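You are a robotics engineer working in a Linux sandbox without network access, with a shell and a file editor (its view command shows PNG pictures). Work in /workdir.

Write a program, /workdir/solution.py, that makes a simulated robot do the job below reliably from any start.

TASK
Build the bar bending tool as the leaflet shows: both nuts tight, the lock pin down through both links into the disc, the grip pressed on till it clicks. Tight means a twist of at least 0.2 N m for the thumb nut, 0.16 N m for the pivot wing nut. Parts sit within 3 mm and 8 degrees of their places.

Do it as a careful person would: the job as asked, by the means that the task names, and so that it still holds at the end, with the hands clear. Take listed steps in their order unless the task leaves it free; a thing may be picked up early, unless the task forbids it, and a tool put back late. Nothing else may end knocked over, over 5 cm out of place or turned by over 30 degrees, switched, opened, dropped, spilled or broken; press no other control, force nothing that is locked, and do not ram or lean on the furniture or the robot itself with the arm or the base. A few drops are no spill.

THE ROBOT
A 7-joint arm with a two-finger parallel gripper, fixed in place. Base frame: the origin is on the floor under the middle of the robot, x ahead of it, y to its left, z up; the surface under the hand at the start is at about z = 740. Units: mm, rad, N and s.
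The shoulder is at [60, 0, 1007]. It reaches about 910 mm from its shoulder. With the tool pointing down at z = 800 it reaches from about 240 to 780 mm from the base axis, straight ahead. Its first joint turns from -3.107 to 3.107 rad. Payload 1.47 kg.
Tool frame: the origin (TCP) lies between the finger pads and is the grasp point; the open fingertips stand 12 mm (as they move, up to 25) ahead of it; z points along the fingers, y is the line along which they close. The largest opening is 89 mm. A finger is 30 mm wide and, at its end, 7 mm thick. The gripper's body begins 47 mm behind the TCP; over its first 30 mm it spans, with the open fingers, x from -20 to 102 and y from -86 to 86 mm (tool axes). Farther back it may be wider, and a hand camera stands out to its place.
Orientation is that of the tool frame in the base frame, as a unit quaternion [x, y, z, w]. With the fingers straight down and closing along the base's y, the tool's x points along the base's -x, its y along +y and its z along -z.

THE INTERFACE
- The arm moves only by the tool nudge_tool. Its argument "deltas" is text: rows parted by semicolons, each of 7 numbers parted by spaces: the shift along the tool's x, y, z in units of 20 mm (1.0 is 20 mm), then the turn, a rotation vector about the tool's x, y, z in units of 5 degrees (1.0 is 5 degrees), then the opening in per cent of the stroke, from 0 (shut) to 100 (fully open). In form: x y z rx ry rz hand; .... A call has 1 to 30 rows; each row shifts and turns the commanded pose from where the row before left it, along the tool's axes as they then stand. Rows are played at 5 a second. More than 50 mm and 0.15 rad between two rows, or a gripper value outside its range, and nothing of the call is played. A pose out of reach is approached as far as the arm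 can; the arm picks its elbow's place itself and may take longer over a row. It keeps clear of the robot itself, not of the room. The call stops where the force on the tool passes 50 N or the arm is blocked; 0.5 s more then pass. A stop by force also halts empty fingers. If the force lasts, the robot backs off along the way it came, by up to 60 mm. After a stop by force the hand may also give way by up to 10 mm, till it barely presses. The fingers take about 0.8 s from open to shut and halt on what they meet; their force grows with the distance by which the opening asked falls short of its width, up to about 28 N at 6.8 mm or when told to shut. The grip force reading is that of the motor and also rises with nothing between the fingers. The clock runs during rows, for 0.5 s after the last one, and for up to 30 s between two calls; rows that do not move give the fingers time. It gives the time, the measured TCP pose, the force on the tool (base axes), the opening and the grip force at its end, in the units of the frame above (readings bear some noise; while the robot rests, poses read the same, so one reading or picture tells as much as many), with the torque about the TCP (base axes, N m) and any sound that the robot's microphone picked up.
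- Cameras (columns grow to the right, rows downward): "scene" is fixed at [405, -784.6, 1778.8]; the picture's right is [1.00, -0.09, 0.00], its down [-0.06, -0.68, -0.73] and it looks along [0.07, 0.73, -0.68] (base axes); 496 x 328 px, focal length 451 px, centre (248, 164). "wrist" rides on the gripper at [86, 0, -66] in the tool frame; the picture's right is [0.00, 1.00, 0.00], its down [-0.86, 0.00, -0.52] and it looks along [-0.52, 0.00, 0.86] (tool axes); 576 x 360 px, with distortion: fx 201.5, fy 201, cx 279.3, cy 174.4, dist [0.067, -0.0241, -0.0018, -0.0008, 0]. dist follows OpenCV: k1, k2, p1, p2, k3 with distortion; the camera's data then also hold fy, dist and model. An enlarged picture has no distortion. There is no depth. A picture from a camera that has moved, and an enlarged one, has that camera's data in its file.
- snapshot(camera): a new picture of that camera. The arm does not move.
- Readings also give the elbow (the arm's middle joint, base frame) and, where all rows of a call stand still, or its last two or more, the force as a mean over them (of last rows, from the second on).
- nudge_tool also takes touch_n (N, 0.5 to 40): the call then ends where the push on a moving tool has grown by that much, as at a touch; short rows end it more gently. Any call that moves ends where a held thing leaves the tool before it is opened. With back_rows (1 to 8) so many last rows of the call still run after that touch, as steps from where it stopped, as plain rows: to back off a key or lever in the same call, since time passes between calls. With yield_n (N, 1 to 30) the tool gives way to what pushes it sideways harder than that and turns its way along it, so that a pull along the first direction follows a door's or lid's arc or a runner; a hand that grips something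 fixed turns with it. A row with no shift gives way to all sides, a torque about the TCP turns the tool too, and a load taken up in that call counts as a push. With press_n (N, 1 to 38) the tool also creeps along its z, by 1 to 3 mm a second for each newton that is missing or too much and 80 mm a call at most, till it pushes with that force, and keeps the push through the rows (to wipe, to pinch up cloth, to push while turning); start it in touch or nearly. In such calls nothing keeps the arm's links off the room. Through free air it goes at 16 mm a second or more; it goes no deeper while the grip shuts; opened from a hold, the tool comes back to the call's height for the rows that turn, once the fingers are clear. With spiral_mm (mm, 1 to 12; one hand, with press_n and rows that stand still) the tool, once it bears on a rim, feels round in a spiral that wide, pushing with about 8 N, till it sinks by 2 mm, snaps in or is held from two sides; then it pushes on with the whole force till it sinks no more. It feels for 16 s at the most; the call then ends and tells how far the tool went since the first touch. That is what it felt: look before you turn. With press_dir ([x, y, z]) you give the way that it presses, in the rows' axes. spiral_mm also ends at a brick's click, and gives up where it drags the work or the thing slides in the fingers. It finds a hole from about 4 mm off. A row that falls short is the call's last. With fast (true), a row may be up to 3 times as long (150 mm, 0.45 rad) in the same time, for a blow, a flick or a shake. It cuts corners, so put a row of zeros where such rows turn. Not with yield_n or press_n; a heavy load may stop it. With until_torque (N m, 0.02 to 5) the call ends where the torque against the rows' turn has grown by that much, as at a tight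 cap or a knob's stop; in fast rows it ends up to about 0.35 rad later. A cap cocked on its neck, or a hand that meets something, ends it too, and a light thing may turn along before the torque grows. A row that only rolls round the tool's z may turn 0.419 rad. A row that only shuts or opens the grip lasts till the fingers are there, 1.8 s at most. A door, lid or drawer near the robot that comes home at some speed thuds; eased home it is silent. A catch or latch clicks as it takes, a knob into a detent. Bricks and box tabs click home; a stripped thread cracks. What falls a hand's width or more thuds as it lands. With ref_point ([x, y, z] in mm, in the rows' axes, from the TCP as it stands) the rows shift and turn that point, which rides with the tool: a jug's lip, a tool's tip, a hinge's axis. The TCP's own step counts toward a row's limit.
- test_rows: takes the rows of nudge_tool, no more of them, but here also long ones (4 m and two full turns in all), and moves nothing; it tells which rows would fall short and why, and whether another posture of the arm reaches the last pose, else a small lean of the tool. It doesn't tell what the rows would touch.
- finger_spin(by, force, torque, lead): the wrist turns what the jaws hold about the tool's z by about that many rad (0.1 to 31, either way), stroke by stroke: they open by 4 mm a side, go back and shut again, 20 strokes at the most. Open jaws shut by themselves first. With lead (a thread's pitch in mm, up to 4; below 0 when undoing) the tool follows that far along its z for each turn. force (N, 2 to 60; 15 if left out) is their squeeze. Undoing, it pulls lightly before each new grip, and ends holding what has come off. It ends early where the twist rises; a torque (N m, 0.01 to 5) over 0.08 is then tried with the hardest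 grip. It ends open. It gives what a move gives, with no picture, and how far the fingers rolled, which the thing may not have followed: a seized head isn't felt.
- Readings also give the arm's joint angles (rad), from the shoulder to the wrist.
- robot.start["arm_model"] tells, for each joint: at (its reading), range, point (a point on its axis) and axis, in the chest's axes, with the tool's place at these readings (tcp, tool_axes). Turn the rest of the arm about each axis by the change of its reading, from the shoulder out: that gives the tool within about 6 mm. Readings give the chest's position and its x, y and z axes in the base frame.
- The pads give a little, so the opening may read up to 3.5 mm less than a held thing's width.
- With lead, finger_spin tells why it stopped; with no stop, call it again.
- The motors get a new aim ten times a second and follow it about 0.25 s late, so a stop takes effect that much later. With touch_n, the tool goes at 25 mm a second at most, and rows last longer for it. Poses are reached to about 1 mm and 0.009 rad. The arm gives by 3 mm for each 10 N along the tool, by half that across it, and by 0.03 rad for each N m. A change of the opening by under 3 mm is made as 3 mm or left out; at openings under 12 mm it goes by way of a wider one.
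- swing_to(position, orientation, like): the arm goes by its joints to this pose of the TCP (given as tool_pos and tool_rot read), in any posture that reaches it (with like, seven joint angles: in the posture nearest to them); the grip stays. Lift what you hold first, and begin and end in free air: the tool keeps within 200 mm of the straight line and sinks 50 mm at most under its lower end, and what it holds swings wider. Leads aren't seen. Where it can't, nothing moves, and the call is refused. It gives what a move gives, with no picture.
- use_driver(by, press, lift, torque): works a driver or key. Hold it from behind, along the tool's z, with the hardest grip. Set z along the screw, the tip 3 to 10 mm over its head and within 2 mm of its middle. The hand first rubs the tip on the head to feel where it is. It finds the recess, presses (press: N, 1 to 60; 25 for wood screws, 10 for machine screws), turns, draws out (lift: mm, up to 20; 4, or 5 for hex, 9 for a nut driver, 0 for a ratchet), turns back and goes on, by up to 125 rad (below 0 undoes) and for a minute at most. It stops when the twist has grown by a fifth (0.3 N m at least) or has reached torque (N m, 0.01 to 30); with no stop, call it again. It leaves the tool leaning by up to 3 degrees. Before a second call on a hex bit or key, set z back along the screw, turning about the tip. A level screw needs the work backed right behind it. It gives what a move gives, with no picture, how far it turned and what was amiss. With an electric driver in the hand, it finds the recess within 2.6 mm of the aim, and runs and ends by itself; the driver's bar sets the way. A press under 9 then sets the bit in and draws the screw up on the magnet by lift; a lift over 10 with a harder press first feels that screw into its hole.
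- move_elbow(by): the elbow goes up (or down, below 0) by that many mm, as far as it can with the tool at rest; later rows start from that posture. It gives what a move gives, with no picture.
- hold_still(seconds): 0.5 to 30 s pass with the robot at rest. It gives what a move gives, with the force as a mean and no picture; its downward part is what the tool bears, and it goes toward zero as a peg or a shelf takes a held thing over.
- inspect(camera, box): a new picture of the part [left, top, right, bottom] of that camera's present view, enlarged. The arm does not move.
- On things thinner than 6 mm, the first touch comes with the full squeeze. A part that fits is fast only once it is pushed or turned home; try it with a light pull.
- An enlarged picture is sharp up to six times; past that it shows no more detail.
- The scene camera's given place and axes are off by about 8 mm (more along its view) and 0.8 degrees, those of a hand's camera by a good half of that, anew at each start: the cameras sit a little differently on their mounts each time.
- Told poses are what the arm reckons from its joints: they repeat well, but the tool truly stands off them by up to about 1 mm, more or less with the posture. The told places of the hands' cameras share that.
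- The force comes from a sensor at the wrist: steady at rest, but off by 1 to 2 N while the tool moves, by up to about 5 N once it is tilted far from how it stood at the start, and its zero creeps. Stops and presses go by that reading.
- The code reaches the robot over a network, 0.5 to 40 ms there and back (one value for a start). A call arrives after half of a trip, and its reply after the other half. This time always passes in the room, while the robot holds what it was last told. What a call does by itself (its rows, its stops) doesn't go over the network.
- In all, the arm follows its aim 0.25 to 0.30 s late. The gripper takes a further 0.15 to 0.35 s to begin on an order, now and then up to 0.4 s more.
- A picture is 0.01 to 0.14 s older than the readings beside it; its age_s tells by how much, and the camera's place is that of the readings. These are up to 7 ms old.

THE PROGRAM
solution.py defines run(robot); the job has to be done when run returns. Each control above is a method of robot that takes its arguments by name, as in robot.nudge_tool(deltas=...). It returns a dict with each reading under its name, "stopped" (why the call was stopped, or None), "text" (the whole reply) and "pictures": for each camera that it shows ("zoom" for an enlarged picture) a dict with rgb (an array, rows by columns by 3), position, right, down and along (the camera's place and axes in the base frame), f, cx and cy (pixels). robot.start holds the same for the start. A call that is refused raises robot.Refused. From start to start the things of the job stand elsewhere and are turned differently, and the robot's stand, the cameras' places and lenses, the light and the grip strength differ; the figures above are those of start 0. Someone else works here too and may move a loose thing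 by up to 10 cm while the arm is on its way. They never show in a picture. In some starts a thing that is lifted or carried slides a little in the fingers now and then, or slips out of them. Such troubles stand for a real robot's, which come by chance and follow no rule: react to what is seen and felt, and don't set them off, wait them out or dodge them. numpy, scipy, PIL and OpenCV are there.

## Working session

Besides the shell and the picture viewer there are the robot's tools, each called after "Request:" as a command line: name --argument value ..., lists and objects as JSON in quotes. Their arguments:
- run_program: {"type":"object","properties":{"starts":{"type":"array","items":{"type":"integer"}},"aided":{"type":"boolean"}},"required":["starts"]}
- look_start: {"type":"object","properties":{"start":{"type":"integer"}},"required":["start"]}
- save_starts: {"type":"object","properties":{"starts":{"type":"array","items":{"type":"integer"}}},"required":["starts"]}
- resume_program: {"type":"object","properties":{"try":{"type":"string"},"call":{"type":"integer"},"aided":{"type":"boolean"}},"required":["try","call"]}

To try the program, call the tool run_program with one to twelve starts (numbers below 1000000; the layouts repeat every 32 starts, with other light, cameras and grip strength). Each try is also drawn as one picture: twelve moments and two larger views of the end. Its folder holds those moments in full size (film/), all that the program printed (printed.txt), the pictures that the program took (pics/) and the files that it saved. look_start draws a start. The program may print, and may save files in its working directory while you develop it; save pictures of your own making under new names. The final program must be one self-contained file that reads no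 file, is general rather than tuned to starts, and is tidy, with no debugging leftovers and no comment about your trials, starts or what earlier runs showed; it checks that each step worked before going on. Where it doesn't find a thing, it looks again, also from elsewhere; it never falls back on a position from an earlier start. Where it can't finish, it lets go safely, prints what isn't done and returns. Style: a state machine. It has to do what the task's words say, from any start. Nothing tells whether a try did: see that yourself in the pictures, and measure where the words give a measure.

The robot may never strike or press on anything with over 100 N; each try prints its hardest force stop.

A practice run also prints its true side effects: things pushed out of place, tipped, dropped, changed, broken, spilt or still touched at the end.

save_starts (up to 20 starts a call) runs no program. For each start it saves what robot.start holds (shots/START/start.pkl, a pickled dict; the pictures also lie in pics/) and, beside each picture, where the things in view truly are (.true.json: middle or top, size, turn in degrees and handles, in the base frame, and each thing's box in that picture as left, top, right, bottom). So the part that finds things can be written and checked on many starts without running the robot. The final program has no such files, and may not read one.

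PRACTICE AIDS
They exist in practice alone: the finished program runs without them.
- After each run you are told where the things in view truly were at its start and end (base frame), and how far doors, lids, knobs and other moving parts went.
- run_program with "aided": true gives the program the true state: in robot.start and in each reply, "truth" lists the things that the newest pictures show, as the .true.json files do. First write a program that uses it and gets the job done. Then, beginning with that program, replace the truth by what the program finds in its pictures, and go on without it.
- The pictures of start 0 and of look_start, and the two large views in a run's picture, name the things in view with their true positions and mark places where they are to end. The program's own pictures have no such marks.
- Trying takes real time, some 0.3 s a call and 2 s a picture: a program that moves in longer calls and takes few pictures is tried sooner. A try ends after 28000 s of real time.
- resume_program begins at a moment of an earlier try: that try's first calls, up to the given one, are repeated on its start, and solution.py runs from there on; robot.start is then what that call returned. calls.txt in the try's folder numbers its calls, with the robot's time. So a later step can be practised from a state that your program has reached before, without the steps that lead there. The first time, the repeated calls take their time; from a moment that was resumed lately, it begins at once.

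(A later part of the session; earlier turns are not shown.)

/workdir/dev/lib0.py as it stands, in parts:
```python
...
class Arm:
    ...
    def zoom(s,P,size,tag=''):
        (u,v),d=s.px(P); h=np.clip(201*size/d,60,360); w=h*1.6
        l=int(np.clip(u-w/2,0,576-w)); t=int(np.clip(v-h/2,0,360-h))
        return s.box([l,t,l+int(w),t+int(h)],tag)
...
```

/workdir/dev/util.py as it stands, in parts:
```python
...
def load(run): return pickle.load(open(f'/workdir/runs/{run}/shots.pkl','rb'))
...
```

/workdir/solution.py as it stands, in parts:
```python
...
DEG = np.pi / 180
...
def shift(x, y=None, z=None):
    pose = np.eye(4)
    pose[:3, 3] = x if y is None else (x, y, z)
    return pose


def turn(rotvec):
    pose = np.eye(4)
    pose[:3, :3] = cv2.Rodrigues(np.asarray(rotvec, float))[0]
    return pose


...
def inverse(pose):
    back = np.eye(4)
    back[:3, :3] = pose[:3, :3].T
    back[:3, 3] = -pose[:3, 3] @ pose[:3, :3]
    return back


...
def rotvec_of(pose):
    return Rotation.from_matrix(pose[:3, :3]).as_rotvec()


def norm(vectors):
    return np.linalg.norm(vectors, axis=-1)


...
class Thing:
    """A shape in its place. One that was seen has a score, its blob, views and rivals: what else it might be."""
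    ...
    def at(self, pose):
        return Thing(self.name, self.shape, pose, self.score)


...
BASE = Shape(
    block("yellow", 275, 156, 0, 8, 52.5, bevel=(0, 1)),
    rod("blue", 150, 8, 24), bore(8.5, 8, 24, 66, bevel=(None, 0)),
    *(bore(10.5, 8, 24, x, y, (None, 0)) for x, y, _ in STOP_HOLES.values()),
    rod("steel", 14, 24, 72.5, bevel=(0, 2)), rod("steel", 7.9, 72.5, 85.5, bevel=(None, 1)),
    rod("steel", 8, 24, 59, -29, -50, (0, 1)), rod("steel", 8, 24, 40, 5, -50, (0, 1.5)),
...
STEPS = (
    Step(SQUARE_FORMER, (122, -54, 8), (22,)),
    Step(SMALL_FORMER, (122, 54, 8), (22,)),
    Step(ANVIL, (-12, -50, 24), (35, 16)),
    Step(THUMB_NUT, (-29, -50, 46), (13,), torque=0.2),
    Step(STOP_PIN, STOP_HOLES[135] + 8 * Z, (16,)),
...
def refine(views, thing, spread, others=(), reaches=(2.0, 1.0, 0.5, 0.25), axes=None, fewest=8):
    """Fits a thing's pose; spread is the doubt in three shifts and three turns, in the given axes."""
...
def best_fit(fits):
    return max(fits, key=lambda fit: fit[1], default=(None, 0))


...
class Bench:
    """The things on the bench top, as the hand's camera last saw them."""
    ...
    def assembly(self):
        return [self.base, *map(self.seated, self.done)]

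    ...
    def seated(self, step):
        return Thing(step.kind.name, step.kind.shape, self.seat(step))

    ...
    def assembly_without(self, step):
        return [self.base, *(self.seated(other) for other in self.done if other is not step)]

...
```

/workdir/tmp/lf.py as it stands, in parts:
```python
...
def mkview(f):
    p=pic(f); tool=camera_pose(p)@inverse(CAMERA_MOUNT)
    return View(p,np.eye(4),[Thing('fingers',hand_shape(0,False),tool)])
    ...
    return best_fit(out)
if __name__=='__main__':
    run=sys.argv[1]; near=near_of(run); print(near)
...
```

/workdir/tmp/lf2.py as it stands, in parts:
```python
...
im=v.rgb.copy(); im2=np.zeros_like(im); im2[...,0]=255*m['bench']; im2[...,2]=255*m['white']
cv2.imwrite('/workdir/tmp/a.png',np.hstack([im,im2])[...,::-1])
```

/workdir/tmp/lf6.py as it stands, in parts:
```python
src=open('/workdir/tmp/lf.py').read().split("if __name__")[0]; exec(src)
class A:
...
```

Request:
run_program --starts '[1052,1048,1029,1030,1038,1039,1026,1032,1045,1046,1050,1054]'

```text
start 1052: the program ran to its end; ended at 1155 s after 625 calls; force stops 0; side effects: none; picture: runs/045_start1052/film.png
truly, at the start (base frame, mm): bender base middle [629.0, 129.0, 783.0], turned -43.0 degrees; anvil block middle [313.0, 261.0, 751.0], turned 116.0 degrees; plain stop pin middle [329.0, 499.0, 771.0], turned -45.0 degrees; plain stop pin middle [357.0, 471.0, 771.0], turned -45.0 degrees; stop roller middle [494.0, 454.0, 753.0], turned 150.0 degrees; stop roller middle [422.0, 126.0, 753.0], turned -6.0 degrees; lever link middle [911.0, 64.0, 744.0], turned 25.0 degrees; lever link middle [838.0, -124.0, 744.0], turned -71.0 degrees; large former middle [402.0, 264.0, 752.0], turned -46.0 degrees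; shouldered pin middle [145.0, 343.0, 760.0], turned 114.0 degrees; shouldered pin middle [261.0, 473.0, 760.0], turned 68.0 degrees; shouldered pin middle [310.0, 399.0, 760.0], turned 124.0 degrees; pressure roller middle [518.0, 52.0, 752.0], turned -97.0 degrees; lever handle middle [531.0, -66.0, 771.0], turned 151.0 degrees; thrust washer middle [208.0, 354.0, 744.0], turned 41.0 degrees; lock pin middle [229.0, 303.0, 747.0], turned 143.0 degrees
truly, at the end (base frame, mm): bender base middle [629.0, 129.0, 783.0], turned -43.0 degrees; anvil block middle [548.0, 136.0, 775.0], turned -43.0 degrees; plain stop pin middle [588.0, 223.0, 775.0], turned -87.0 degrees; plain stop pin middle [593.0, 106.0, 775.0], turned -55.0 degrees; stop roller middle [593.0, 106.0, 777.0], turned -7.0 degrees; stop roller middle [588.0, 223.0, 777.0], turned 11.0 degrees; lever link middle [636.0, 122.0, 768.0], turned -43.0 degrees; lever link middle [636.0, 122.0, 800.0], turned -43.0 degrees; large former middle [591.0, 165.0, 784.0], turned -77.0 degrees; shouldered pin middle [623.0, 134.0, 784.0], turned -8.0 degrees; shouldered pin middle [682.0, 79.0, 784.0], turned -32.0 degrees; shouldered pin middle [661.0, 98.0, 784.0], turned 60.0 degrees; pressure roller middle [623.0, 134.0, 784.0], turned -140.0 degrees; lever handle middle [702.0, 61.0, 803.0], turned -43.0 degrees; thrust washer middle [591.0, 164.0, 808.0], turned -121.0 degrees; lock pin middle [639.0, 119.0, 787.0], turned 139.0 degrees
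The thumb nut is tightened to 0.27 N m.
The wing nut is tightened to 0.23 N m.
The grip has clicked home.
The bending tool is built.

start 1048: the program ran to its end; ended at 1159 s after 678 calls; force stops 0; side effects: none; picture: runs/045_start1048/film.png
truly, at the start (base frame, mm): bender base middle [536.0, 224.0, 783.0], turned -46.0 degrees; anvil block middle [251.0, 318.0, 751.0], turned 172.0 degrees; plain stop pin middle [297.0, 541.0, 771.0], turned -45.0 degrees; plain stop pin middle [325.0, 513.0, 771.0], turned -45.0 degrees; stop roller middle [405.0, 676.0, 753.0], turned 161.0 degrees; stop roller middle [360.0, 101.0, 753.0], turned -21.0 degrees; lever link middle [671.0, 89.0, 744.0], turned -144.0 degrees; lever link middle [833.0, 67.0, 744.0], turned -51.0 degrees; large former middle [375.0, 348.0, 752.0], turned 179.0 degrees; shouldered pin middle [390.0, 520.0, 760.0], turned 146.0 degrees; shouldered pin middle [169.0, 292.0, 760.0], turned 45.0 degrees; shouldered pin middle [190.0, 351.0, 760.0], turned -148.0 degrees; pressure roller middle [334.0, 211.0, 752.0], turned -154.0 degrees; lever handle middle [472.0, 68.0, 771.0], turned -71.0 degrees; thrust washer middle [466.0, 613.0, 744.0], turned 109.0 degrees; lock pin middle [125.0, 452.0, 747.0], turned 170.0 degrees
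truly, at the end (base frame, mm): bender base middle [536.0, 224.0, 783.0], turned -46.0 degrees; anvil block middle [455.0, 235.0, 775.0], turned 134.0 degrees; plain stop pin middle [498.0, 203.0, 775.0], turned -57.0 degrees; plain stop pin middle [499.0, 320.0, 775.0], turned -75.0 degrees; stop roller middle [498.0, 203.0, 777.0], turned 112.0 degrees; stop roller middle [500.0, 320.0, 777.0], turned -5.0 degrees; lever link middle [543.0, 218.0, 768.0], turned -45.0 degrees; lever link middle [542.0, 218.0, 800.0], turned -45.0 degrees; large former middle [499.0, 262.0, 784.0], turned 164.0 degrees; shouldered pin middle [587.0, 173.0, 784.0], turned 30.0 degrees; shouldered pin middle [567.0, 193.0, 784.0], turned -11.0 degrees; shouldered pin middle [531.0, 230.0, 784.0], turned 92.0 degrees; pressure roller middle [531.0, 230.0, 784.0], turned 131.0 degrees; lever handle middle [606.0, 154.0, 803.0], turned -46.0 degrees; thrust washer middle [499.0, 262.0, 808.0], turned -36.0 degrees; lock pin middle [546.0, 215.0, 787.0], turned 158.0 degrees
ALIGN: the hand did not get to its place (stopped in row 4: the held thing left the tool; the commanded pose is now the measured one)
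The thumb nut is tightened to 0.28 N m.
TAKE: the fingers met something beside the stop roller
TAKE: the fingers met something beside the thrust washer
The wing nut is tightened to 0.22 N m.
The grip has clicked home.
The bending tool is built.

start 1029: the program ran to its end; ended at 1082 s after 609 calls; force stops 0; side effects: none; picture: runs/045_start1029/film.png
truly, at the start (base frame, mm): bender base middle [583.0, 289.0, 783.0], turned -44.0 degrees; anvil block middle [195.0, 518.0, 751.0], turned 42.0 degrees; plain stop pin middle [351.0, 626.0, 771.0], turned -44.0 degrees; plain stop pin middle [380.0, 598.0, 771.0], turned -44.0 degrees; stop roller middle [295.0, 471.0, 753.0], turned 143.0 degrees; stop roller middle [212.0, 433.0, 753.0], turned -153.0 degrees; lever link middle [607.0, 67.0, 744.0], turned -131.0 degrees; lever link middle [823.0, 226.0, 744.0], turned 52.0 degrees; large former middle [373.0, 450.0, 752.0], turned 46.0 degrees; shouldered pin middle [243.0, 382.0, 760.0], turned -140.0 degrees; shouldered pin middle [302.0, 605.0, 760.0], turned 155.0 degrees; shouldered pin middle [247.0, 550.0, 760.0], turned 32.0 degrees; pressure roller middle [402.0, 305.0, 752.0], turned -64.0 degrees; lever handle middle [806.0, 58.0, 771.0], turned -5.0 degrees; thrust washer middle [406.0, 729.0, 744.0], turned 107.0 degrees; lock pin middle [454.0, 216.0, 747.0], turned -138.0 degrees
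truly, at the end (base frame, mm): bender base middle [583.0, 289.0, 783.0], turned -44.0 degrees; anvil block middle [502.0, 298.0, 775.0], turned -44.0 degrees; plain stop pin middle [547.0, 268.0, 775.0], turned -59.0 degrees; plain stop pin middle [545.0, 383.0, 775.0], turned -57.0 degrees; stop roller middle [545.0, 383.0, 777.0], turned 129.0 degrees; stop roller middle [547.0, 267.0, 777.0], turned 103.0 degrees; lever link middle [590.0, 282.0, 768.0], turned -44.0 degrees; lever link middle [590.0, 282.0, 800.0], turned -45.0 degrees; large former middle [546.0, 326.0, 784.0], turned 16.0 degrees; shouldered pin middle [578.0, 294.0, 784.0], turned 115.0 degrees; shouldered pin middle [614.0, 258.0, 784.0], turned 125.0 degrees; shouldered pin middle [635.0, 238.0, 784.0], turned 147.0 degrees; pressure roller middle [578.0, 294.0, 784.0], turned -123.0 degrees; lever handle middle [654.0, 219.0, 803.0], turned -44.0 degrees; thrust washer middle [545.0, 325.0, 808.0], turned 1.0 degrees; lock pin middle [593.0, 279.0, 787.0], turned 155.0 degrees
The thumb nut is tightened to 0.29 N m.
ALIGN: the hand did not get to its place (stopped in row 9: the held thing left the tool; the commanded pose is now the measured one)
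The wing nut is tightened to 0.23 N m.
The grip has clicked home.
The bending tool is built.

start 1030: the program ran to its end; ended at 1155 s after 646 calls; force stops 0; side effects: none; picture: runs/045_start1030/film.png
truly, at the start (base frame, mm): bender base middle [631.0, 202.0, 783.0], turned -49.0 degrees; anvil block middle [353.0, 258.0, 751.0], turned -64.0 degrees; plain stop pin middle [354.0, 544.0, 771.0], turned -45.0 degrees; plain stop pin middle [382.0, 516.0, 771.0], turned -45.0 degrees; stop roller middle [417.0, 290.0, 753.0], turned 88.0 degrees; stop roller middle [317.0, 338.0, 753.0], turned 119.0 degrees; lever link middle [791.0, -48.0, 744.0], turned 132.0 degrees; lever link middle [900.0, 135.0, 744.0], turned 89.0 degrees; large former middle [382.0, 173.0, 752.0], turned 61.0 degrees; shouldered pin middle [422.0, 608.0, 760.0], turned -159.0 degrees; shouldered pin middle [303.0, 388.0, 760.0], turned -114.0 degrees; shouldered pin middle [225.0, 462.0, 760.0], turned 63.0 degrees; pressure roller middle [467.0, 645.0, 752.0], turned -78.0 degrees; lever handle middle [629.0, -32.0, 771.0], turned -173.0 degrees; thrust washer middle [478.0, 542.0, 744.0], turned -62.0 degrees; lock pin middle [438.0, 107.0, 747.0], turned -13.0 degrees
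truly, at the end (base frame, mm): bender base middle [631.0, 202.0, 783.0], turned -48.0 degrees; anvil block middle [551.0, 217.0, 775.0], turned 132.0 degrees; plain stop pin middle [600.0, 299.0, 775.0], turned -94.0 degrees; plain stop pin middle [593.0, 184.0, 775.0], turned -62.0 degrees; stop roller middle [599.0, 299.0, 777.0], turned 19.0 degrees; stop roller middle [593.0, 184.0, 777.0], turned 26.0 degrees; lever link middle [637.0, 195.0, 768.0], turned -49.0 degrees; lever link middle [637.0, 195.0, 800.0], turned -49.0 degrees; large former middle [597.0, 241.0, 784.0], turned 27.0 degrees; shouldered pin middle [626.0, 207.0, 784.0], turned 93.0 degrees; shouldered pin middle [660.0, 169.0, 784.0], turned -163.0 degrees; shouldered pin middle [678.0, 148.0, 784.0], turned -60.0 degrees; pressure roller middle [626.0, 207.0, 784.0], turned 146.0 degrees; lever handle middle [697.0, 128.0, 803.0], turned -48.0 degrees; thrust washer middle [597.0, 241.0, 808.0], turned -142.0 degrees; lock pin middle [640.0, 191.0, 787.0], turned 158.0 degrees
ALIGN: the hand did not get to its place (stopped in row 8: the held thing left the tool; the commanded pose is now the measured one)
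The thumb nut is tightened to 0.28 N m.
The wing nut is tightened to 0.23 N m.
The grip has clicked home.
The bending tool is built.

start 1038: the program ran to its end; ended at 1163 s after 652 calls; force stops 0; side effects: none; picture: runs/045_start1038/film.png
truly, at the start (base frame, mm): bender base middle [482.0, 201.0, 783.0], turned -47.0 degrees; anvil block middle [152.0, 357.0, 751.0], turned 69.0 degrees; plain stop pin middle [283.0, 544.0, 771.0], turned -45.0 degrees; plain stop pin middle [311.0, 516.0, 771.0], turned -45.0 degrees; stop roller middle [219.0, 434.0, 753.0], turned -18.0 degrees; stop roller middle [461.0, 542.0, 753.0], turned -137.0 degrees; lever link middle [833.0, 157.0, 744.0], turned 7.0 degrees; lever link middle [722.0, 21.0, 744.0], turned 66.0 degrees; large former middle [501.0, 8.0, 752.0], turned -134.0 degrees; shouldered pin middle [274.0, 260.0, 760.0], turned 147.0 degrees; shouldered pin middle [335.0, 176.0, 760.0], turned 120.0 degrees; shouldered pin middle [211.0, 342.0, 760.0], turned 86.0 degrees; pressure roller middle [320.0, 304.0, 752.0], turned 157.0 degrees; lever handle middle [690.0, -164.0, 771.0], turned 102.0 degrees; thrust washer middle [399.0, 582.0, 744.0], turned 47.0 degrees; lock pin middle [135.0, 456.0, 747.0], turned 78.0 degrees
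truly, at the end (base frame, mm): bender base middle [482.0, 201.0, 783.0], turned -47.0 degrees; anvil block middle [402.0, 214.0, 775.0], turned -47.0 degrees; plain stop pin middle [445.0, 181.0, 775.0], turned -78.0 degrees; plain stop pin middle [448.0, 297.0, 775.0], turned -61.0 degrees; stop roller middle [448.0, 297.0, 777.0], turned -50.0 degrees; stop roller middle [445.0, 181.0, 777.0], turned 85.0 degrees; lever link middle [488.0, 194.0, 800.0], turned -47.0 degrees; lever link middle [489.0, 194.0, 768.0], turned -47.0 degrees; large former middle [447.0, 240.0, 784.0], turned -117.0 degrees; shouldered pin middle [511.0, 169.0, 784.0], turned 116.0 degrees; shouldered pin middle [477.0, 207.0, 784.0], turned 43.0 degrees; shouldered pin middle [531.0, 148.0, 784.0], turned 75.0 degrees; pressure roller middle [477.0, 206.0, 784.0], turned 94.0 degrees; lever handle middle [550.0, 129.0, 803.0], turned -45.0 degrees; thrust washer middle [446.0, 239.0, 808.0], turned -61.0 degrees; lock pin middle [491.0, 191.0, 787.0], turned 172.0 degrees
ALIGN: the hand did not get to its place (stopped in row 5: the held thing left the tool; the commanded pose is now the measured one)
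TAKE: the fingers did not close on the thumb nut
The thumb nut is tightened to 0.30 N m.
TAKE: the large former slipped out of the fingers
ALIGN: the hand did not get to its place (stopped in row 7: the held thing left the tool; the commanded pose is now the measured one)
The wing nut is tightened to 0.24 N m.
The grip has clicked home.
The bending tool is built.

start 1039: the program ran to its end; ended at 1127 s after 604 calls; force stops 0; side effects: none; picture: runs/045_start1039/film.png
truly, at the start (base frame, mm): bender base middle [249.0, -409.0, 783.0], turned -133.0 degrees; anvil block middle [350.0, -231.0, 751.0], turned 161.0 degrees; plain stop pin middle [612.0, -175.0, 771.0], turned -141.0 degrees; plain stop pin middle [581.0, -200.0, 771.0], turned -141.0 degrees; stop roller middle [383.0, -152.0, 753.0], turned 10.0 degrees; stop roller middle [687.0, -327.0, 753.0], turned -116.0 degrees; lever link middle [67.0, -766.0, 744.0], turned 91.0 degrees; lever link middle [147.0, -674.0, 744.0], turned 126.0 degrees; large former middle [459.0, -136.0, 752.0], turned 40.0 degrees; shouldered pin middle [514.0, -66.0, 760.0], turned 124.0 degrees; shouldered pin middle [558.0, -357.0, 760.0], turned -99.0 degrees; shouldered pin middle [359.0, -88.0, 760.0], turned -77.0 degrees; pressure roller middle [623.0, -378.0, 752.0], turned 167.0 degrees; lever handle middle [-27.0, -549.0, 771.0], turned -120.0 degrees; thrust washer middle [222.0, -234.0, 744.0], turned 120.0 degrees; lock pin middle [114.0, -346.0, 747.0], turned 89.0 degrees
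truly, at the end (base frame, mm): bender base middle [249.0, -409.0, 783.0], turned -133.0 degrees; anvil block middle [256.0, -328.0, 775.0], turned 47.0 degrees; plain stop pin middle [227.0, -372.0, 775.0], turned -164.0 degrees; plain stop pin middle [343.0, -368.0, 775.0], turned -163.0 degrees; stop roller middle [343.0, -368.0, 777.0], turned -18.0 degrees; stop roller middle [227.0, -372.0, 777.0], turned 40.0 degrees; lever link middle [242.0, -416.0, 800.0], turned -133.0 degrees; lever link middle [242.0, -416.0, 768.0], turned -133.0 degrees; large former middle [285.0, -370.0, 784.0], turned -17.0 degrees; shouldered pin middle [219.0, -441.0, 784.0], turned 60.0 degrees; shouldered pin middle [200.0, -462.0, 784.0], turned 105.0 degrees; shouldered pin middle [254.0, -403.0, 784.0], turned 166.0 degrees; pressure roller middle [254.0, -403.0, 784.0], turned 19.0 degrees; lever handle middle [182.0, -482.0, 803.0], turned -133.0 degrees; thrust washer middle [285.0, -370.0, 808.0], turned 47.0 degrees; lock pin middle [240.0, -418.0, 787.0], turned 156.0 degrees
The thumb nut is tightened to 0.35 N m.
The wing nut is tightened to 0.23 N m.
The grip has clicked home.
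The bending tool is built.

start 1026: the program ran to its end; ended at 1337 s after 700 calls; force stops 0; side effects: none; picture: runs/045_start1026/film.png
truly, at the start (base frame, mm): bender base middle [420.0, 284.0, 783.0], turned -43.0 degrees; anvil block middle [37.0, 523.0, 751.0], turned -39.0 degrees; plain stop pin middle [133.0, 575.0, 771.0], turned -51.0 degrees; plain stop pin middle [159.0, 544.0, 771.0], turned -51.0 degrees; stop roller middle [161.0, 440.0, 753.0], turned -94.0 degrees; stop roller middle [235.0, 739.0, 753.0], turned -161.0 degrees; lever link middle [793.0, 146.0, 744.0], turned 80.0 degrees; lever link middle [549.0, 14.0, 744.0], turned -94.0 degrees; large former middle [95.0, 410.0, 752.0], turned -160.0 degrees; shouldered pin middle [41.0, 436.0, 760.0], turned 153.0 degrees; shouldered pin middle [208.0, 403.0, 760.0], turned -87.0 degrees; shouldered pin middle [389.0, 484.0, 760.0], turned 16.0 degrees; pressure roller middle [242.0, 660.0, 752.0], turned -8.0 degrees; lever handle middle [704.0, 234.0, 771.0], turned -159.0 degrees; thrust washer middle [211.0, 343.0, 744.0], turned 59.0 degrees; lock pin middle [227.0, 561.0, 747.0], turned -127.0 degrees
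truly, at the end (base frame, mm): bender base middle [420.0, 284.0, 783.0], turned -43.0 degrees; anvil block middle [339.0, 291.0, 775.0], turned 137.0 degrees; plain stop pin middle [379.0, 377.0, 775.0], turned -102.0 degrees; plain stop pin middle [384.0, 262.0, 775.0], turned -85.0 degrees; stop roller middle [379.0, 377.0, 777.0], turned -121.0 degrees; stop roller middle [384.0, 262.0, 777.0], turned 110.0 degrees; lever link middle [427.0, 277.0, 800.0], turned -43.0 degrees; lever link middle [428.0, 277.0, 768.0], turned -43.0 degrees; large former middle [381.0, 319.0, 784.0], turned 172.0 degrees; shouldered pin middle [415.0, 289.0, 784.0], turned 21.0 degrees; shouldered pin middle [452.0, 254.0, 784.0], turned -128.0 degrees; shouldered pin middle [473.0, 235.0, 784.0], turned -144.0 degrees; pressure roller middle [415.0, 289.0, 784.0], turned -95.0 degrees; lever handle middle [493.0, 217.0, 803.0], turned -43.0 degrees; thrust washer middle [382.0, 319.0, 808.0], turned 45.0 degrees; lock pin middle [430.0, 274.0, 787.0], turned 21.0 degrees
The thumb nut is tightened to 0.28 N m.
The wing nut is tightened to 0.22 N m.
PUT_ASIDE: the hand did not get to its place (stopped in row 5: the held thing left the tool; the commanded pose is now the measured one)
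The grip has clicked home.
The bending tool is built.

start 1032: the program ran to its end; ended at 1116 s after 629 calls; force stops 0; side effects: none; picture: runs/045_start1032/film.png
truly, at the start (base frame, mm): bender base middle [519.0, 154.0, 783.0], turned -128.0 degrees; anvil block middle [214.0, 438.0, 751.0], turned 111.0 degrees; plain stop pin middle [283.0, 544.0, 771.0], turned -45.0 degrees; plain stop pin middle [311.0, 516.0, 771.0], turned -45.0 degrees; stop roller middle [339.0, 273.0, 753.0], turned 146.0 degrees; stop roller middle [219.0, 555.0, 753.0], turned 38.0 degrees; lever link middle [693.0, -156.0, 744.0], turned -73.0 degrees; lever link middle [690.0, 57.0, 744.0], turned 47.0 degrees; large former middle [235.0, 340.0, 752.0], turned 52.0 degrees; shouldered pin middle [180.0, 285.0, 760.0], turned 25.0 degrees; shouldered pin middle [394.0, 316.0, 760.0], turned 104.0 degrees; shouldered pin middle [123.0, 453.0, 760.0], turned 163.0 degrees; pressure roller middle [329.0, 146.0, 752.0], turned -117.0 degrees; lever handle middle [859.0, 15.0, 771.0], turned 138.0 degrees; thrust washer middle [150.0, 332.0, 744.0], turned 143.0 degrees; lock pin middle [332.0, 360.0, 747.0], turned 66.0 degrees
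truly, at the end (base frame, mm): bender base middle [519.0, 154.0, 783.0], turned -128.0 degrees; anvil block middle [520.0, 235.0, 775.0], turned 52.0 degrees; plain stop pin middle [494.0, 188.0, 775.0], turned -72.0 degrees; plain stop pin middle [609.0, 202.0, 775.0], turned -82.0 degrees; stop roller middle [609.0, 202.0, 777.0], turned 124.0 degrees; stop roller middle [493.0, 188.0, 777.0], turned 28.0 degrees; lever link middle [513.0, 146.0, 768.0], turned -128.0 degrees; lever link middle [513.0, 147.0, 800.0], turned -129.0 degrees; large former middle [551.0, 196.0, 784.0], turned -20.0 degrees; shouldered pin middle [475.0, 98.0, 784.0], turned 17.0 degrees; shouldered pin middle [523.0, 160.0, 784.0], turned 110.0 degrees; shouldered pin middle [492.0, 120.0, 784.0], turned 109.0 degrees; pressure roller middle [523.0, 160.0, 784.0], turned -96.0 degrees; lever handle middle [458.0, 77.0, 803.0], turned -128.0 degrees; thrust washer middle [551.0, 195.0, 808.0], turned 120.0 degrees; lock pin middle [510.0, 143.0, 787.0], turned 79.0 degrees
TAKE: the square former is not where it was
ALIGN: the hand did not get to its place (stopped in row 8: the held thing left the tool; the commanded pose is now the measured one)
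The thumb nut is tightened to 0.28 N m.
TAKE: the stop roller slipped out of the fingers
ALIGN: the hand did not get to its place (stopped in row 5: the held thing left the tool; the commanded pose is now the measured one)
TAKE: the lever link slipped out of the fingers
The wing nut is tightened to 0.25 N m.
The grip has clicked home.
The bending tool is built.

start 1045: the program ran to its end; ended at 1117 s after 649 calls; force stops 0; side effects: none; picture: runs/045_start1045/film.png
truly, at the start (base frame, mm): bender base middle [552.0, 201.0, 783.0], turned -49.0 degrees; anvil block middle [518.0, 56.0, 751.0], turned 151.0 degrees; plain stop pin middle [318.0, 509.0, 771.0], turned -45.0 degrees; plain stop pin middle [346.0, 481.0, 771.0], turned -45.0 degrees; stop roller middle [313.0, 309.0, 753.0], turned -15.0 degrees; stop roller middle [416.0, 663.0, 753.0], turned -40.0 degrees; lever link middle [919.0, 31.0, 744.0], turned -87.0 degrees; lever link middle [658.0, -124.0, 744.0], turned -131.0 degrees; large former middle [463.0, 528.0, 752.0], turned 127.0 degrees; shouldered pin middle [392.0, 292.0, 760.0], turned -88.0 degrees; shouldered pin middle [250.0, 229.0, 760.0], turned 121.0 degrees; shouldered pin middle [471.0, 114.0, 760.0], turned -55.0 degrees; pressure roller middle [308.0, 384.0, 752.0], turned -19.0 degrees; lever handle middle [643.0, -59.0, 771.0], turned 35.0 degrees; thrust washer middle [403.0, 587.0, 744.0], turned -48.0 degrees; lock pin middle [212.0, 305.0, 747.0], turned 26.0 degrees
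truly, at the end (base frame, mm): bender base middle [552.0, 202.0, 783.0], turned -49.0 degrees; anvil block middle [471.0, 217.0, 775.0], turned 131.0 degrees; plain stop pin middle [513.0, 183.0, 775.0], turned -62.0 degrees; plain stop pin middle [521.0, 299.0, 775.0], turned -78.0 degrees; stop roller middle [521.0, 299.0, 777.0], turned -34.0 degrees; stop roller middle [514.0, 184.0, 777.0], turned 1.0 degrees; lever link middle [558.0, 194.0, 800.0], turned -49.0 degrees; lever link middle [558.0, 195.0, 768.0], turned -49.0 degrees; large former middle [517.0, 241.0, 784.0], turned 157.0 degrees; shouldered pin middle [580.0, 168.0, 784.0], turned -126.0 degrees; shouldered pin middle [599.0, 148.0, 784.0], turned 31.0 degrees; shouldered pin middle [547.0, 207.0, 784.0], turned -119.0 degrees; pressure roller middle [546.0, 207.0, 784.0], turned -98.0 degrees; lever handle middle [616.0, 127.0, 803.0], turned -50.0 degrees; thrust washer middle [517.0, 241.0, 808.0], turned -157.0 degrees; lock pin middle [560.0, 191.0, 787.0], turned 172.0 degrees
The thumb nut is tightened to 0.30 N m.
TAKE: the large former is not where it was
The wing nut is tightened to 0.22 N m.
The grip has clicked home.
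The bending tool is built.

start 1046: the program ran to its end; ended at 1222 s after 664 calls; force stops 0; side effects: none; picture: runs/045_start1046/film.png
truly, at the start (base frame, mm): bender base middle [510.0, 291.0, 783.0], turned -47.0 degrees; anvil block middle [463.0, 118.0, 751.0], turned 43.0 degrees; plain stop pin middle [283.0, 615.0, 771.0], turned -45.0 degrees; plain stop pin middle [311.0, 587.0, 771.0], turned -45.0 degrees; stop roller middle [176.0, 395.0, 753.0], turned -139.0 degrees; stop roller middle [508.0, 648.0, 753.0], turned -163.0 degrees; lever link middle [831.0, 135.0, 744.0], turned -63.0 degrees; lever link middle [607.0, 128.0, 744.0], turned 39.0 degrees; large former middle [95.0, 471.0, 752.0], turned -22.0 degrees; shouldered pin middle [241.0, 331.0, 760.0], turned -73.0 degrees; shouldered pin middle [216.0, 467.0, 760.0], turned 26.0 degrees; shouldered pin middle [364.0, 422.0, 760.0], turned 88.0 degrees; pressure roller middle [292.0, 509.0, 752.0], turned -28.0 degrees; lever handle middle [370.0, 227.0, 771.0], turned 107.0 degrees; thrust washer middle [193.0, 532.0, 744.0], turned 81.0 degrees; lock pin middle [430.0, 700.0, 747.0], turned -159.0 degrees
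truly, at the end (base frame, mm): bender base middle [510.0, 290.0, 783.0], turned -47.0 degrees; anvil block middle [429.0, 304.0, 775.0], turned -47.0 degrees; plain stop pin middle [472.0, 271.0, 775.0], turned -78.0 degrees; plain stop pin middle [476.0, 387.0, 775.0], turned -61.0 degrees; stop roller middle [476.0, 387.0, 777.0], turned -170.0 degrees; stop roller middle [471.0, 271.0, 777.0], turned -29.0 degrees; lever link middle [516.0, 283.0, 800.0], turned -47.0 degrees; lever link middle [517.0, 283.0, 768.0], turned -47.0 degrees; large former middle [474.0, 329.0, 784.0], turned -69.0 degrees; shouldered pin middle [505.0, 296.0, 784.0], turned 180.0 degrees; shouldered pin middle [539.0, 258.0, 784.0], turned -14.0 degrees; shouldered pin middle [559.0, 238.0, 784.0], turned -17.0 degrees; pressure roller middle [505.0, 296.0, 784.0], turned -105.0 degrees; lever handle middle [577.0, 218.0, 803.0], turned -47.0 degrees; thrust washer middle [474.0, 329.0, 808.0], turned -41.0 degrees; lock pin middle [519.0, 280.0, 787.0], turned -163.0 degrees
The thumb nut is tightened to 0.28 N m.
The wing nut is tightened to 0.22 N m.
The grip has clicked home.
The bending tool is built.

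start 1050: the program ran to its end; ended at 1134 s after 636 calls; force stops 0; side effects: none; picture: runs/045_start1050/film.png
truly, at the start (base frame, mm): bender base middle [508.0, 184.0, 783.0], turned -130.0 degrees; anvil block middle [520.0, 527.0, 751.0], turned 33.0 degrees; plain stop pin middle [329.0, 570.0, 771.0], turned -44.0 degrees; plain stop pin middle [358.0, 542.0, 771.0], turned -44.0 degrees; stop roller middle [303.0, 260.0, 753.0], turned -66.0 degrees; stop roller middle [306.0, 514.0, 753.0], turned 128.0 degrees; lever link middle [762.0, 90.0, 744.0], turned -171.0 degrees; lever link middle [901.0, -2.0, 744.0], turned 146.0 degrees; large former middle [581.0, 58.0, 752.0], turned -165.0 degrees; shouldered pin middle [523.0, 395.0, 760.0], turned 21.0 degrees; shouldered pin middle [258.0, 499.0, 760.0], turned -179.0 degrees; shouldered pin middle [428.0, 397.0, 760.0], turned -138.0 degrees; pressure roller middle [225.0, 328.0, 752.0], turned -59.0 degrees; lever handle middle [703.0, -60.0, 771.0], turned 132.0 degrees; thrust washer middle [259.0, 438.0, 744.0], turned -77.0 degrees; lock pin middle [394.0, 269.0, 747.0], turned 0.0 degrees
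truly, at the end (base frame, mm): bender base middle [508.0, 184.0, 783.0], turned -130.0 degrees; anvil block middle [513.0, 266.0, 775.0], turned 50.0 degrees; plain stop pin middle [484.0, 220.0, 775.0], turned -51.0 degrees; plain stop pin middle [600.0, 229.0, 775.0], turned -84.0 degrees; stop roller middle [600.0, 230.0, 777.0], turned -92.0 degrees; stop roller middle [484.0, 220.0, 777.0], turned 120.0 degrees; lever link middle [502.0, 177.0, 768.0], turned -130.0 degrees; lever link middle [502.0, 177.0, 800.0], turned -131.0 degrees; large former middle [542.0, 224.0, 784.0], turned 170.0 degrees; shouldered pin middle [480.0, 151.0, 784.0], turned -50.0 degrees; shouldered pin middle [462.0, 130.0, 784.0], turned 154.0 degrees; shouldered pin middle [513.0, 190.0, 784.0], turned -134.0 degrees; pressure roller middle [513.0, 190.0, 784.0], turned -69.0 degrees; lever handle middle [446.0, 109.0, 803.0], turned -129.0 degrees; thrust washer middle [542.0, 224.0, 808.0], turned -86.0 degrees; lock pin middle [500.0, 174.0, 787.0], turned 165.0 degrees
The thumb nut is tightened to 0.30 N m.
CHOOSE: a second look does not show the plain stop pin
The wing nut is tightened to 0.22 N m.
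The grip has clicked home.
The bending tool is built.

start 1054: the program ran to its end; ended at 1206 s after 660 calls; force stops 0; side effects: none; picture: runs/045_start1054/film.png
truly, at the start (base frame, mm): bender base middle [511.0, 235.0, 783.0], turned -47.0 degrees; anvil block middle [255.0, 327.0, 751.0], turned -28.0 degrees; plain stop pin middle [283.0, 544.0, 771.0], turned -45.0 degrees; plain stop pin middle [311.0, 516.0, 771.0], turned -45.0 degrees; stop roller middle [133.0, 462.0, 753.0], turned 21.0 degrees; stop roller middle [192.0, 281.0, 753.0], turned 131.0 degrees; lever link middle [789.0, 18.0, 744.0], turned -69.0 degrees; lever link middle [899.0, 128.0, 744.0], turned 152.0 degrees; large former middle [324.0, 359.0, 752.0], turned 66.0 degrees; shouldered pin middle [83.0, 397.0, 760.0], turned 167.0 degrees; shouldered pin middle [437.0, 543.0, 760.0], turned -121.0 degrees; shouldered pin middle [348.0, 559.0, 760.0], turned -24.0 degrees; pressure roller middle [367.0, 213.0, 752.0], turned -134.0 degrees; lever handle middle [669.0, -57.0, 771.0], turned -119.0 degrees; thrust washer middle [336.0, 160.0, 744.0], turned 98.0 degrees; lock pin middle [435.0, 618.0, 747.0], turned -25.0 degrees
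truly, at the end (base frame, mm): bender base middle [511.0, 235.0, 783.0], turned -47.0 degrees; anvil block middle [431.0, 248.0, 775.0], turned -47.0 degrees; plain stop pin middle [477.0, 332.0, 775.0], turned -61.0 degrees; plain stop pin middle [473.0, 216.0, 775.0], turned -58.0 degrees; stop roller middle [473.0, 216.0, 777.0], turned -77.0 degrees; stop roller middle [477.0, 331.0, 777.0], turned 111.0 degrees; lever link middle [517.0, 228.0, 768.0], turned -47.0 degrees; lever link middle [517.0, 228.0, 800.0], turned -47.0 degrees; large former middle [475.0, 273.0, 784.0], turned -71.0 degrees; shouldered pin middle [540.0, 203.0, 784.0], turned 105.0 degrees; shouldered pin middle [559.0, 182.0, 784.0], turned 132.0 degrees; shouldered pin middle [505.0, 240.0, 784.0], turned -130.0 degrees; pressure roller middle [506.0, 241.0, 784.0], turned 148.0 degrees; lever handle middle [578.0, 163.0, 803.0], turned -47.0 degrees; thrust washer middle [475.0, 273.0, 808.0], turned 25.0 degrees; lock pin middle [520.0, 225.0, 787.0], turned 175.0 degrees
The thumb nut is tightened to 0.27 N m.
CHOOSE: a second look does not show the plain stop pin
CHECK: the lever link is not seen in its place
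ALIGN: the hand did not get to its place (stopped in row 5: the held thing left the tool; the commanded pose is now the measured one)
The wing nut is tightened to 0.22 N m.
The grip has clicked home.
The bending tool is built.
```

```bash
cd /workdir && cat > tmp/endchk.py <<'E'
src=open('/workdir/tmp/lf.py').read().split("if __name__")[0]; exec(src)
B={1052:(629,129,-43),1048:(536,224,-46),1029:(583,289,-44),1030:(631,202,-48.5),1038:(482,201,-47),1039:(249,-409,-133),1026:(420,284,-43),1032:(519,154,-128),1045:(552,202,-49),1046:(510,290,-47),1050:(508,184,-130),1054:(511,235,-47)}
ims=[]
for st,(x,y,a) in B.items():
    fs=sorted(glob.glob(f'/workdir/runs/045_start{st}/pics/*zoom.png'),key=lambda f:int(f.split('/')[-1].split('_')[0]))
    f=[f for f in fs if json.load(open(f[:-4]+'.json'))['f']<480][-1]; v=mkview(f)
    b=Bench(None); b.base=Thing('base',BASE,shift(x,y,740)@turn(a*DEG*Z)@shift(-52.5,0,0)); b.done=list(STEPS)
    b.base,s=best_fit(refine([v],b.base.at(shift(dx,dy,0)@b.base.pose),(6,6,8,.01,.01,.02),b.assembly[1:],(6,4,2,1,.5)) for dx,dy in product((-6,0,6),repeat=2))
    b.base,s=refine([v],b.base,(3,3,4,.01,.01,.02),b.assembly[1:],(2,1,.5,.25))
    out=[]
    for k in (0,1,3,17,19):
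        p=b.seated(STEPS[k]); starts=[p.at(p.pose@turn(t*DEG*Z)) for t in (range(0,180,15) if k==17 else [0])]
        if k==19: starts=[p.at(p.pose@shift(0,d,0)) for d in (-4,-2,0,2,4)]
        q,u=best_fit(refine([v],t,(2,2,.3,0,0,.1),b.assembly_without(STEPS[k])) for t in starts)
        out.append(f"{p.name[:6]} {norm(q.middle-p.middle):.1f}mm({u:.2f})"+(f" {rotvec_of(inverse(p.pose)@q.pose)[2]/DEG:.0f}deg" if k==0 else ''))
    print(st,f'base {s:.2f}',*out,sep=' | ')
    im=cv2.resize(v.rgb,(432,270),interpolation=cv2.INTER_AREA); cv2.putText(im,str(st),(4,16),0,.6,(255,255,0),2); ims.append(im)
cv2.imwrite('/workdir/tmp/a.png',np.vstack([np.hstack(ims[i:i+3]) for i in range(0,12,3)])[...,::-1])
E
python3 tmp/endchk.py; cat runs/045_*/printed.txt | grep -cE "left the tool|slipped out"; grep -lE "left the tool|slipped out" runs/045_*/printed.txt | wc -l; cmp solution.py runs/045_start1054/solution.py && echo same; grep -nE "dbg|truth|open\(|pickle|import os" solution.py
```

```text
1052 | base 0.75 | square 0.4mm(0.91) 1deg | small  0.5mm(0.58) | thumb  0.4mm(0.75) | wing n 0.1mm(0.64) | grip 0.8mm(0.75)
1048 | base 0.74 | square 0.8mm(0.80) -0deg | small  0.5mm(0.64) | thumb  0.4mm(0.75) | wing n 0.6mm(0.60) | grip 4.0mm(0.00)
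1029 | base 0.67 | square 0.9mm(0.87) 0deg | small  0.8mm(0.60) | thumb  1.2mm(0.65) | wing n 0.8mm(0.49) | grip 4.0mm(0.00)
1030 | base 0.72 | square 0.5mm(0.88) 0deg | small  0.3mm(0.56) | thumb  0.3mm(0.76) | wing n 0.0mm(0.58) | grip 0.1mm(0.71)
1038 | base 0.70 | square 1.0mm(0.82) 0deg | small  0.7mm(0.57) | thumb  0.4mm(0.65) | wing n 0.4mm(0.58) | grip 0.8mm(0.67)
1039 | base 0.75 | square 0.7mm(0.91) -0deg | small  0.5mm(0.59) | thumb  0.3mm(0.76) | wing n 0.2mm(0.60) | grip 0.6mm(0.73)
1026 | base 0.66 | square 0.8mm(0.80) -0deg | small  0.1mm(0.63) | thumb  0.5mm(0.62) | wing n 0.8mm(0.53) | grip 0.6mm(0.83)
1032 | base 0.75 | square 0.1mm(0.69) -1deg | small  0.1mm(0.60) | thumb  0.3mm(0.75) | wing n 0.1mm(0.60) | grip 1.4mm(0.77)
1045 | base 0.74 | square 0.7mm(0.86) -0deg | small  0.5mm(0.64) | thumb  0.3mm(0.77) | wing n 0.4mm(0.55) | grip 4.0mm(0.00)
1046 | base 0.66 | square 0.6mm(0.72) -0deg | small  0.4mm(0.60) | thumb  0.6mm(0.61) | wing n 0.5mm(0.53) | grip 4.0mm(0.00)
1050 | base 0.81 | square 1.0mm(0.79) 0deg | small  0.2mm(0.62) | thumb  0.4mm(0.80) | wing n 0.4mm(0.60) | grip 1.8mm(0.65)
1054 | base 0.76 | square 0.7mm(0.91) 0deg | small  0.7mm(0.60) | thumb  0.3mm(0.76) | wing n 0.4mm(0.64) | grip 0.5mm(0.72)
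12
7
same
```

View /workdir/tmp/a.png

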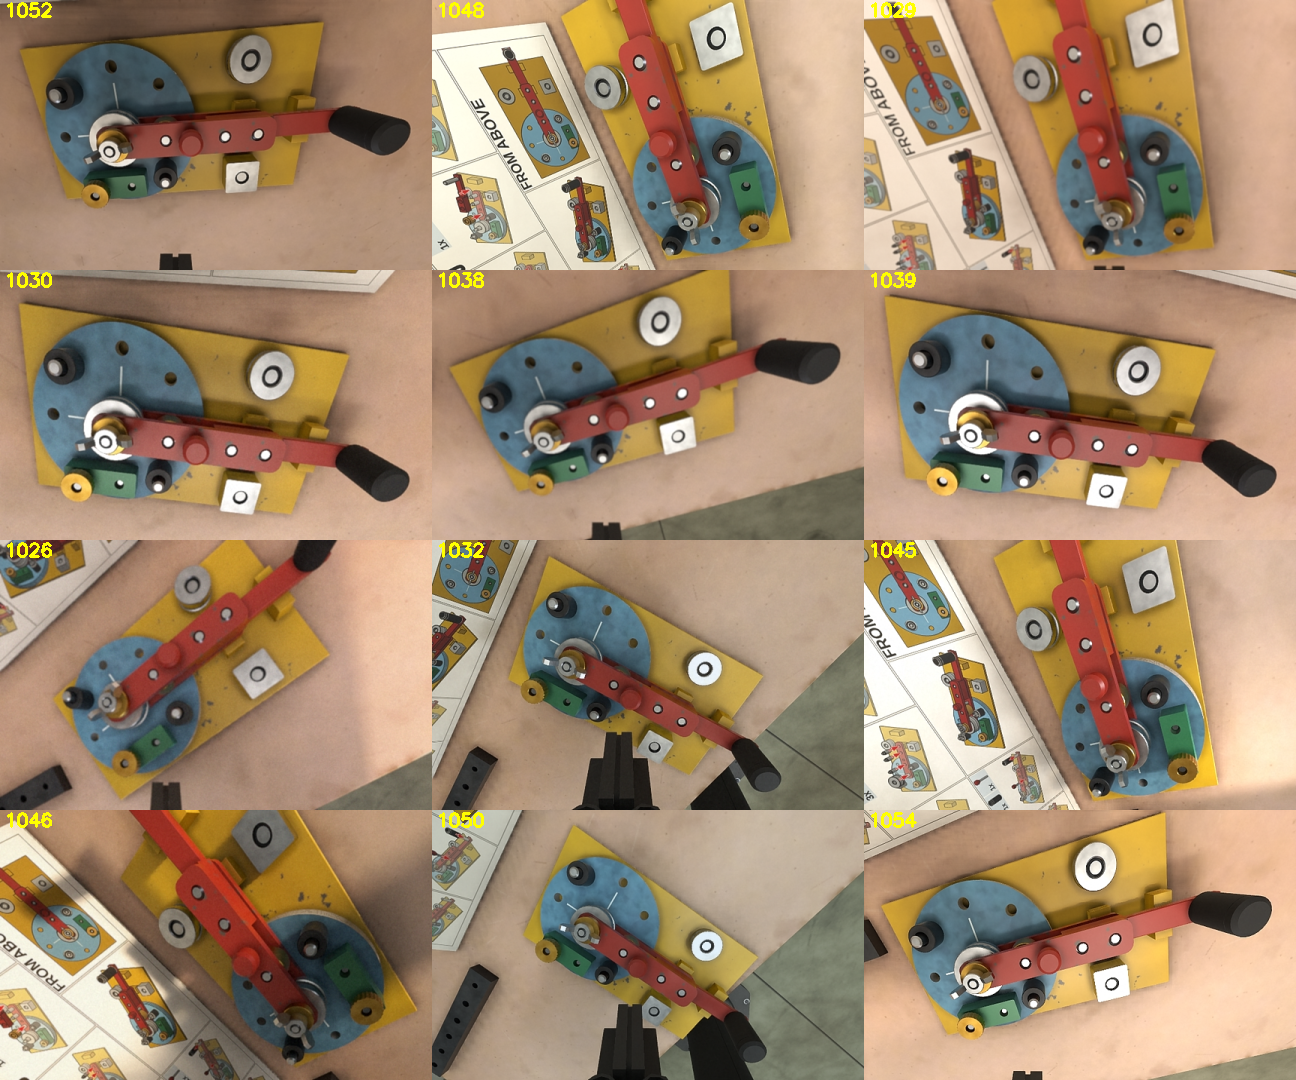

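```bash
cd /workdir && python3 - <<'E'
import cv2,glob,numpy as np
top=[];bot=[]
for st in (1048,1029,1045,1046):
    fs=sorted(glob.glob(f'runs/045_start{st}/pics/*zoom.png'),key=lambda f:int(f.split('/')[-1].split('_')[0]))
    im=cv2.resize(cv2.imread(fs[-2]),(320,200)); cv2.putText(im,str(st),(4,16),0,.6,(0,255,255),2); top.append(im)
    bot.append(cv2.resize(cv2.imread(sorted(glob.glob(f'runs/045_start{st}/film/*.png'))[-1]),(320,212),interpolation=cv2.INTER_AREA))
cv2.imwrite('tmp/a.png',np.vstack([np.hstack(top),np.hstack(bot)]))
E
cat runs/045_*/printed.txt | grep -E "^[A-Z_]+:" | sed -E 's/row [0-9]+/row N/; s/; the commanded.*//' | sort | uniq -c; cmp solution.py tmp/final_v3.py && echo final-unchanged
```

```text
      8 ALIGN: the hand did not get to its place (stopped in row N: the held thing left the tool
      1 CHECK: the lever link is not seen in its place
      2 CHOOSE: a second look does not show the plain stop pin
      1 PUT_ASIDE: the hand did not get to its place (stopped in row N: the held thing left the tool
      1 TAKE: the fingers did not close on the thumb nut
      1 TAKE: the fingers met something beside the stop roller
      1 TAKE: the fingers met something beside the thrust washer
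      1 TAKE: the large former is not where it was
      1 TAKE: the large former slipped out of the fingers
      1 TAKE: the lever link slipped out of the fingers
      1 TAKE: the square former is not where it was
      1 TAKE: the stop roller slipped out of the fingers
final-unchanged
```

View /workdir/tmp/a.png

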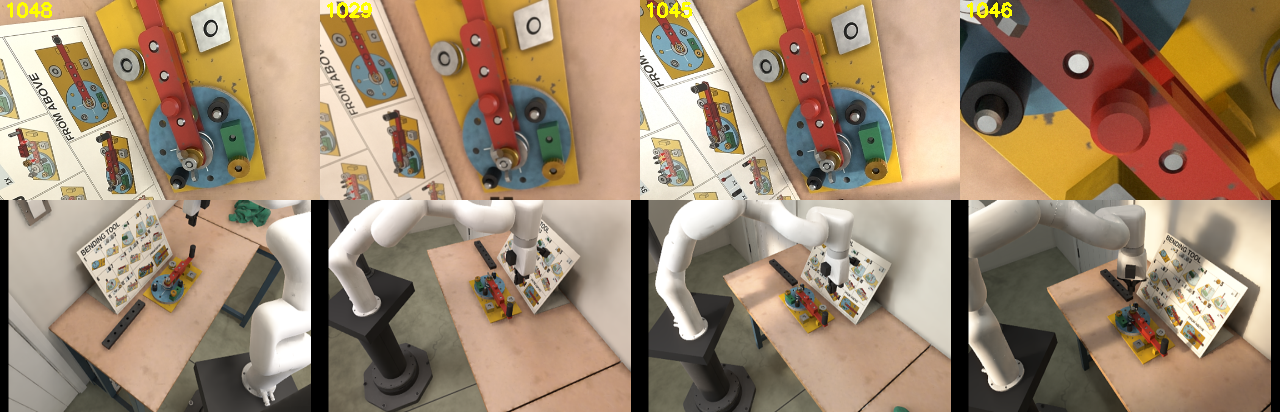

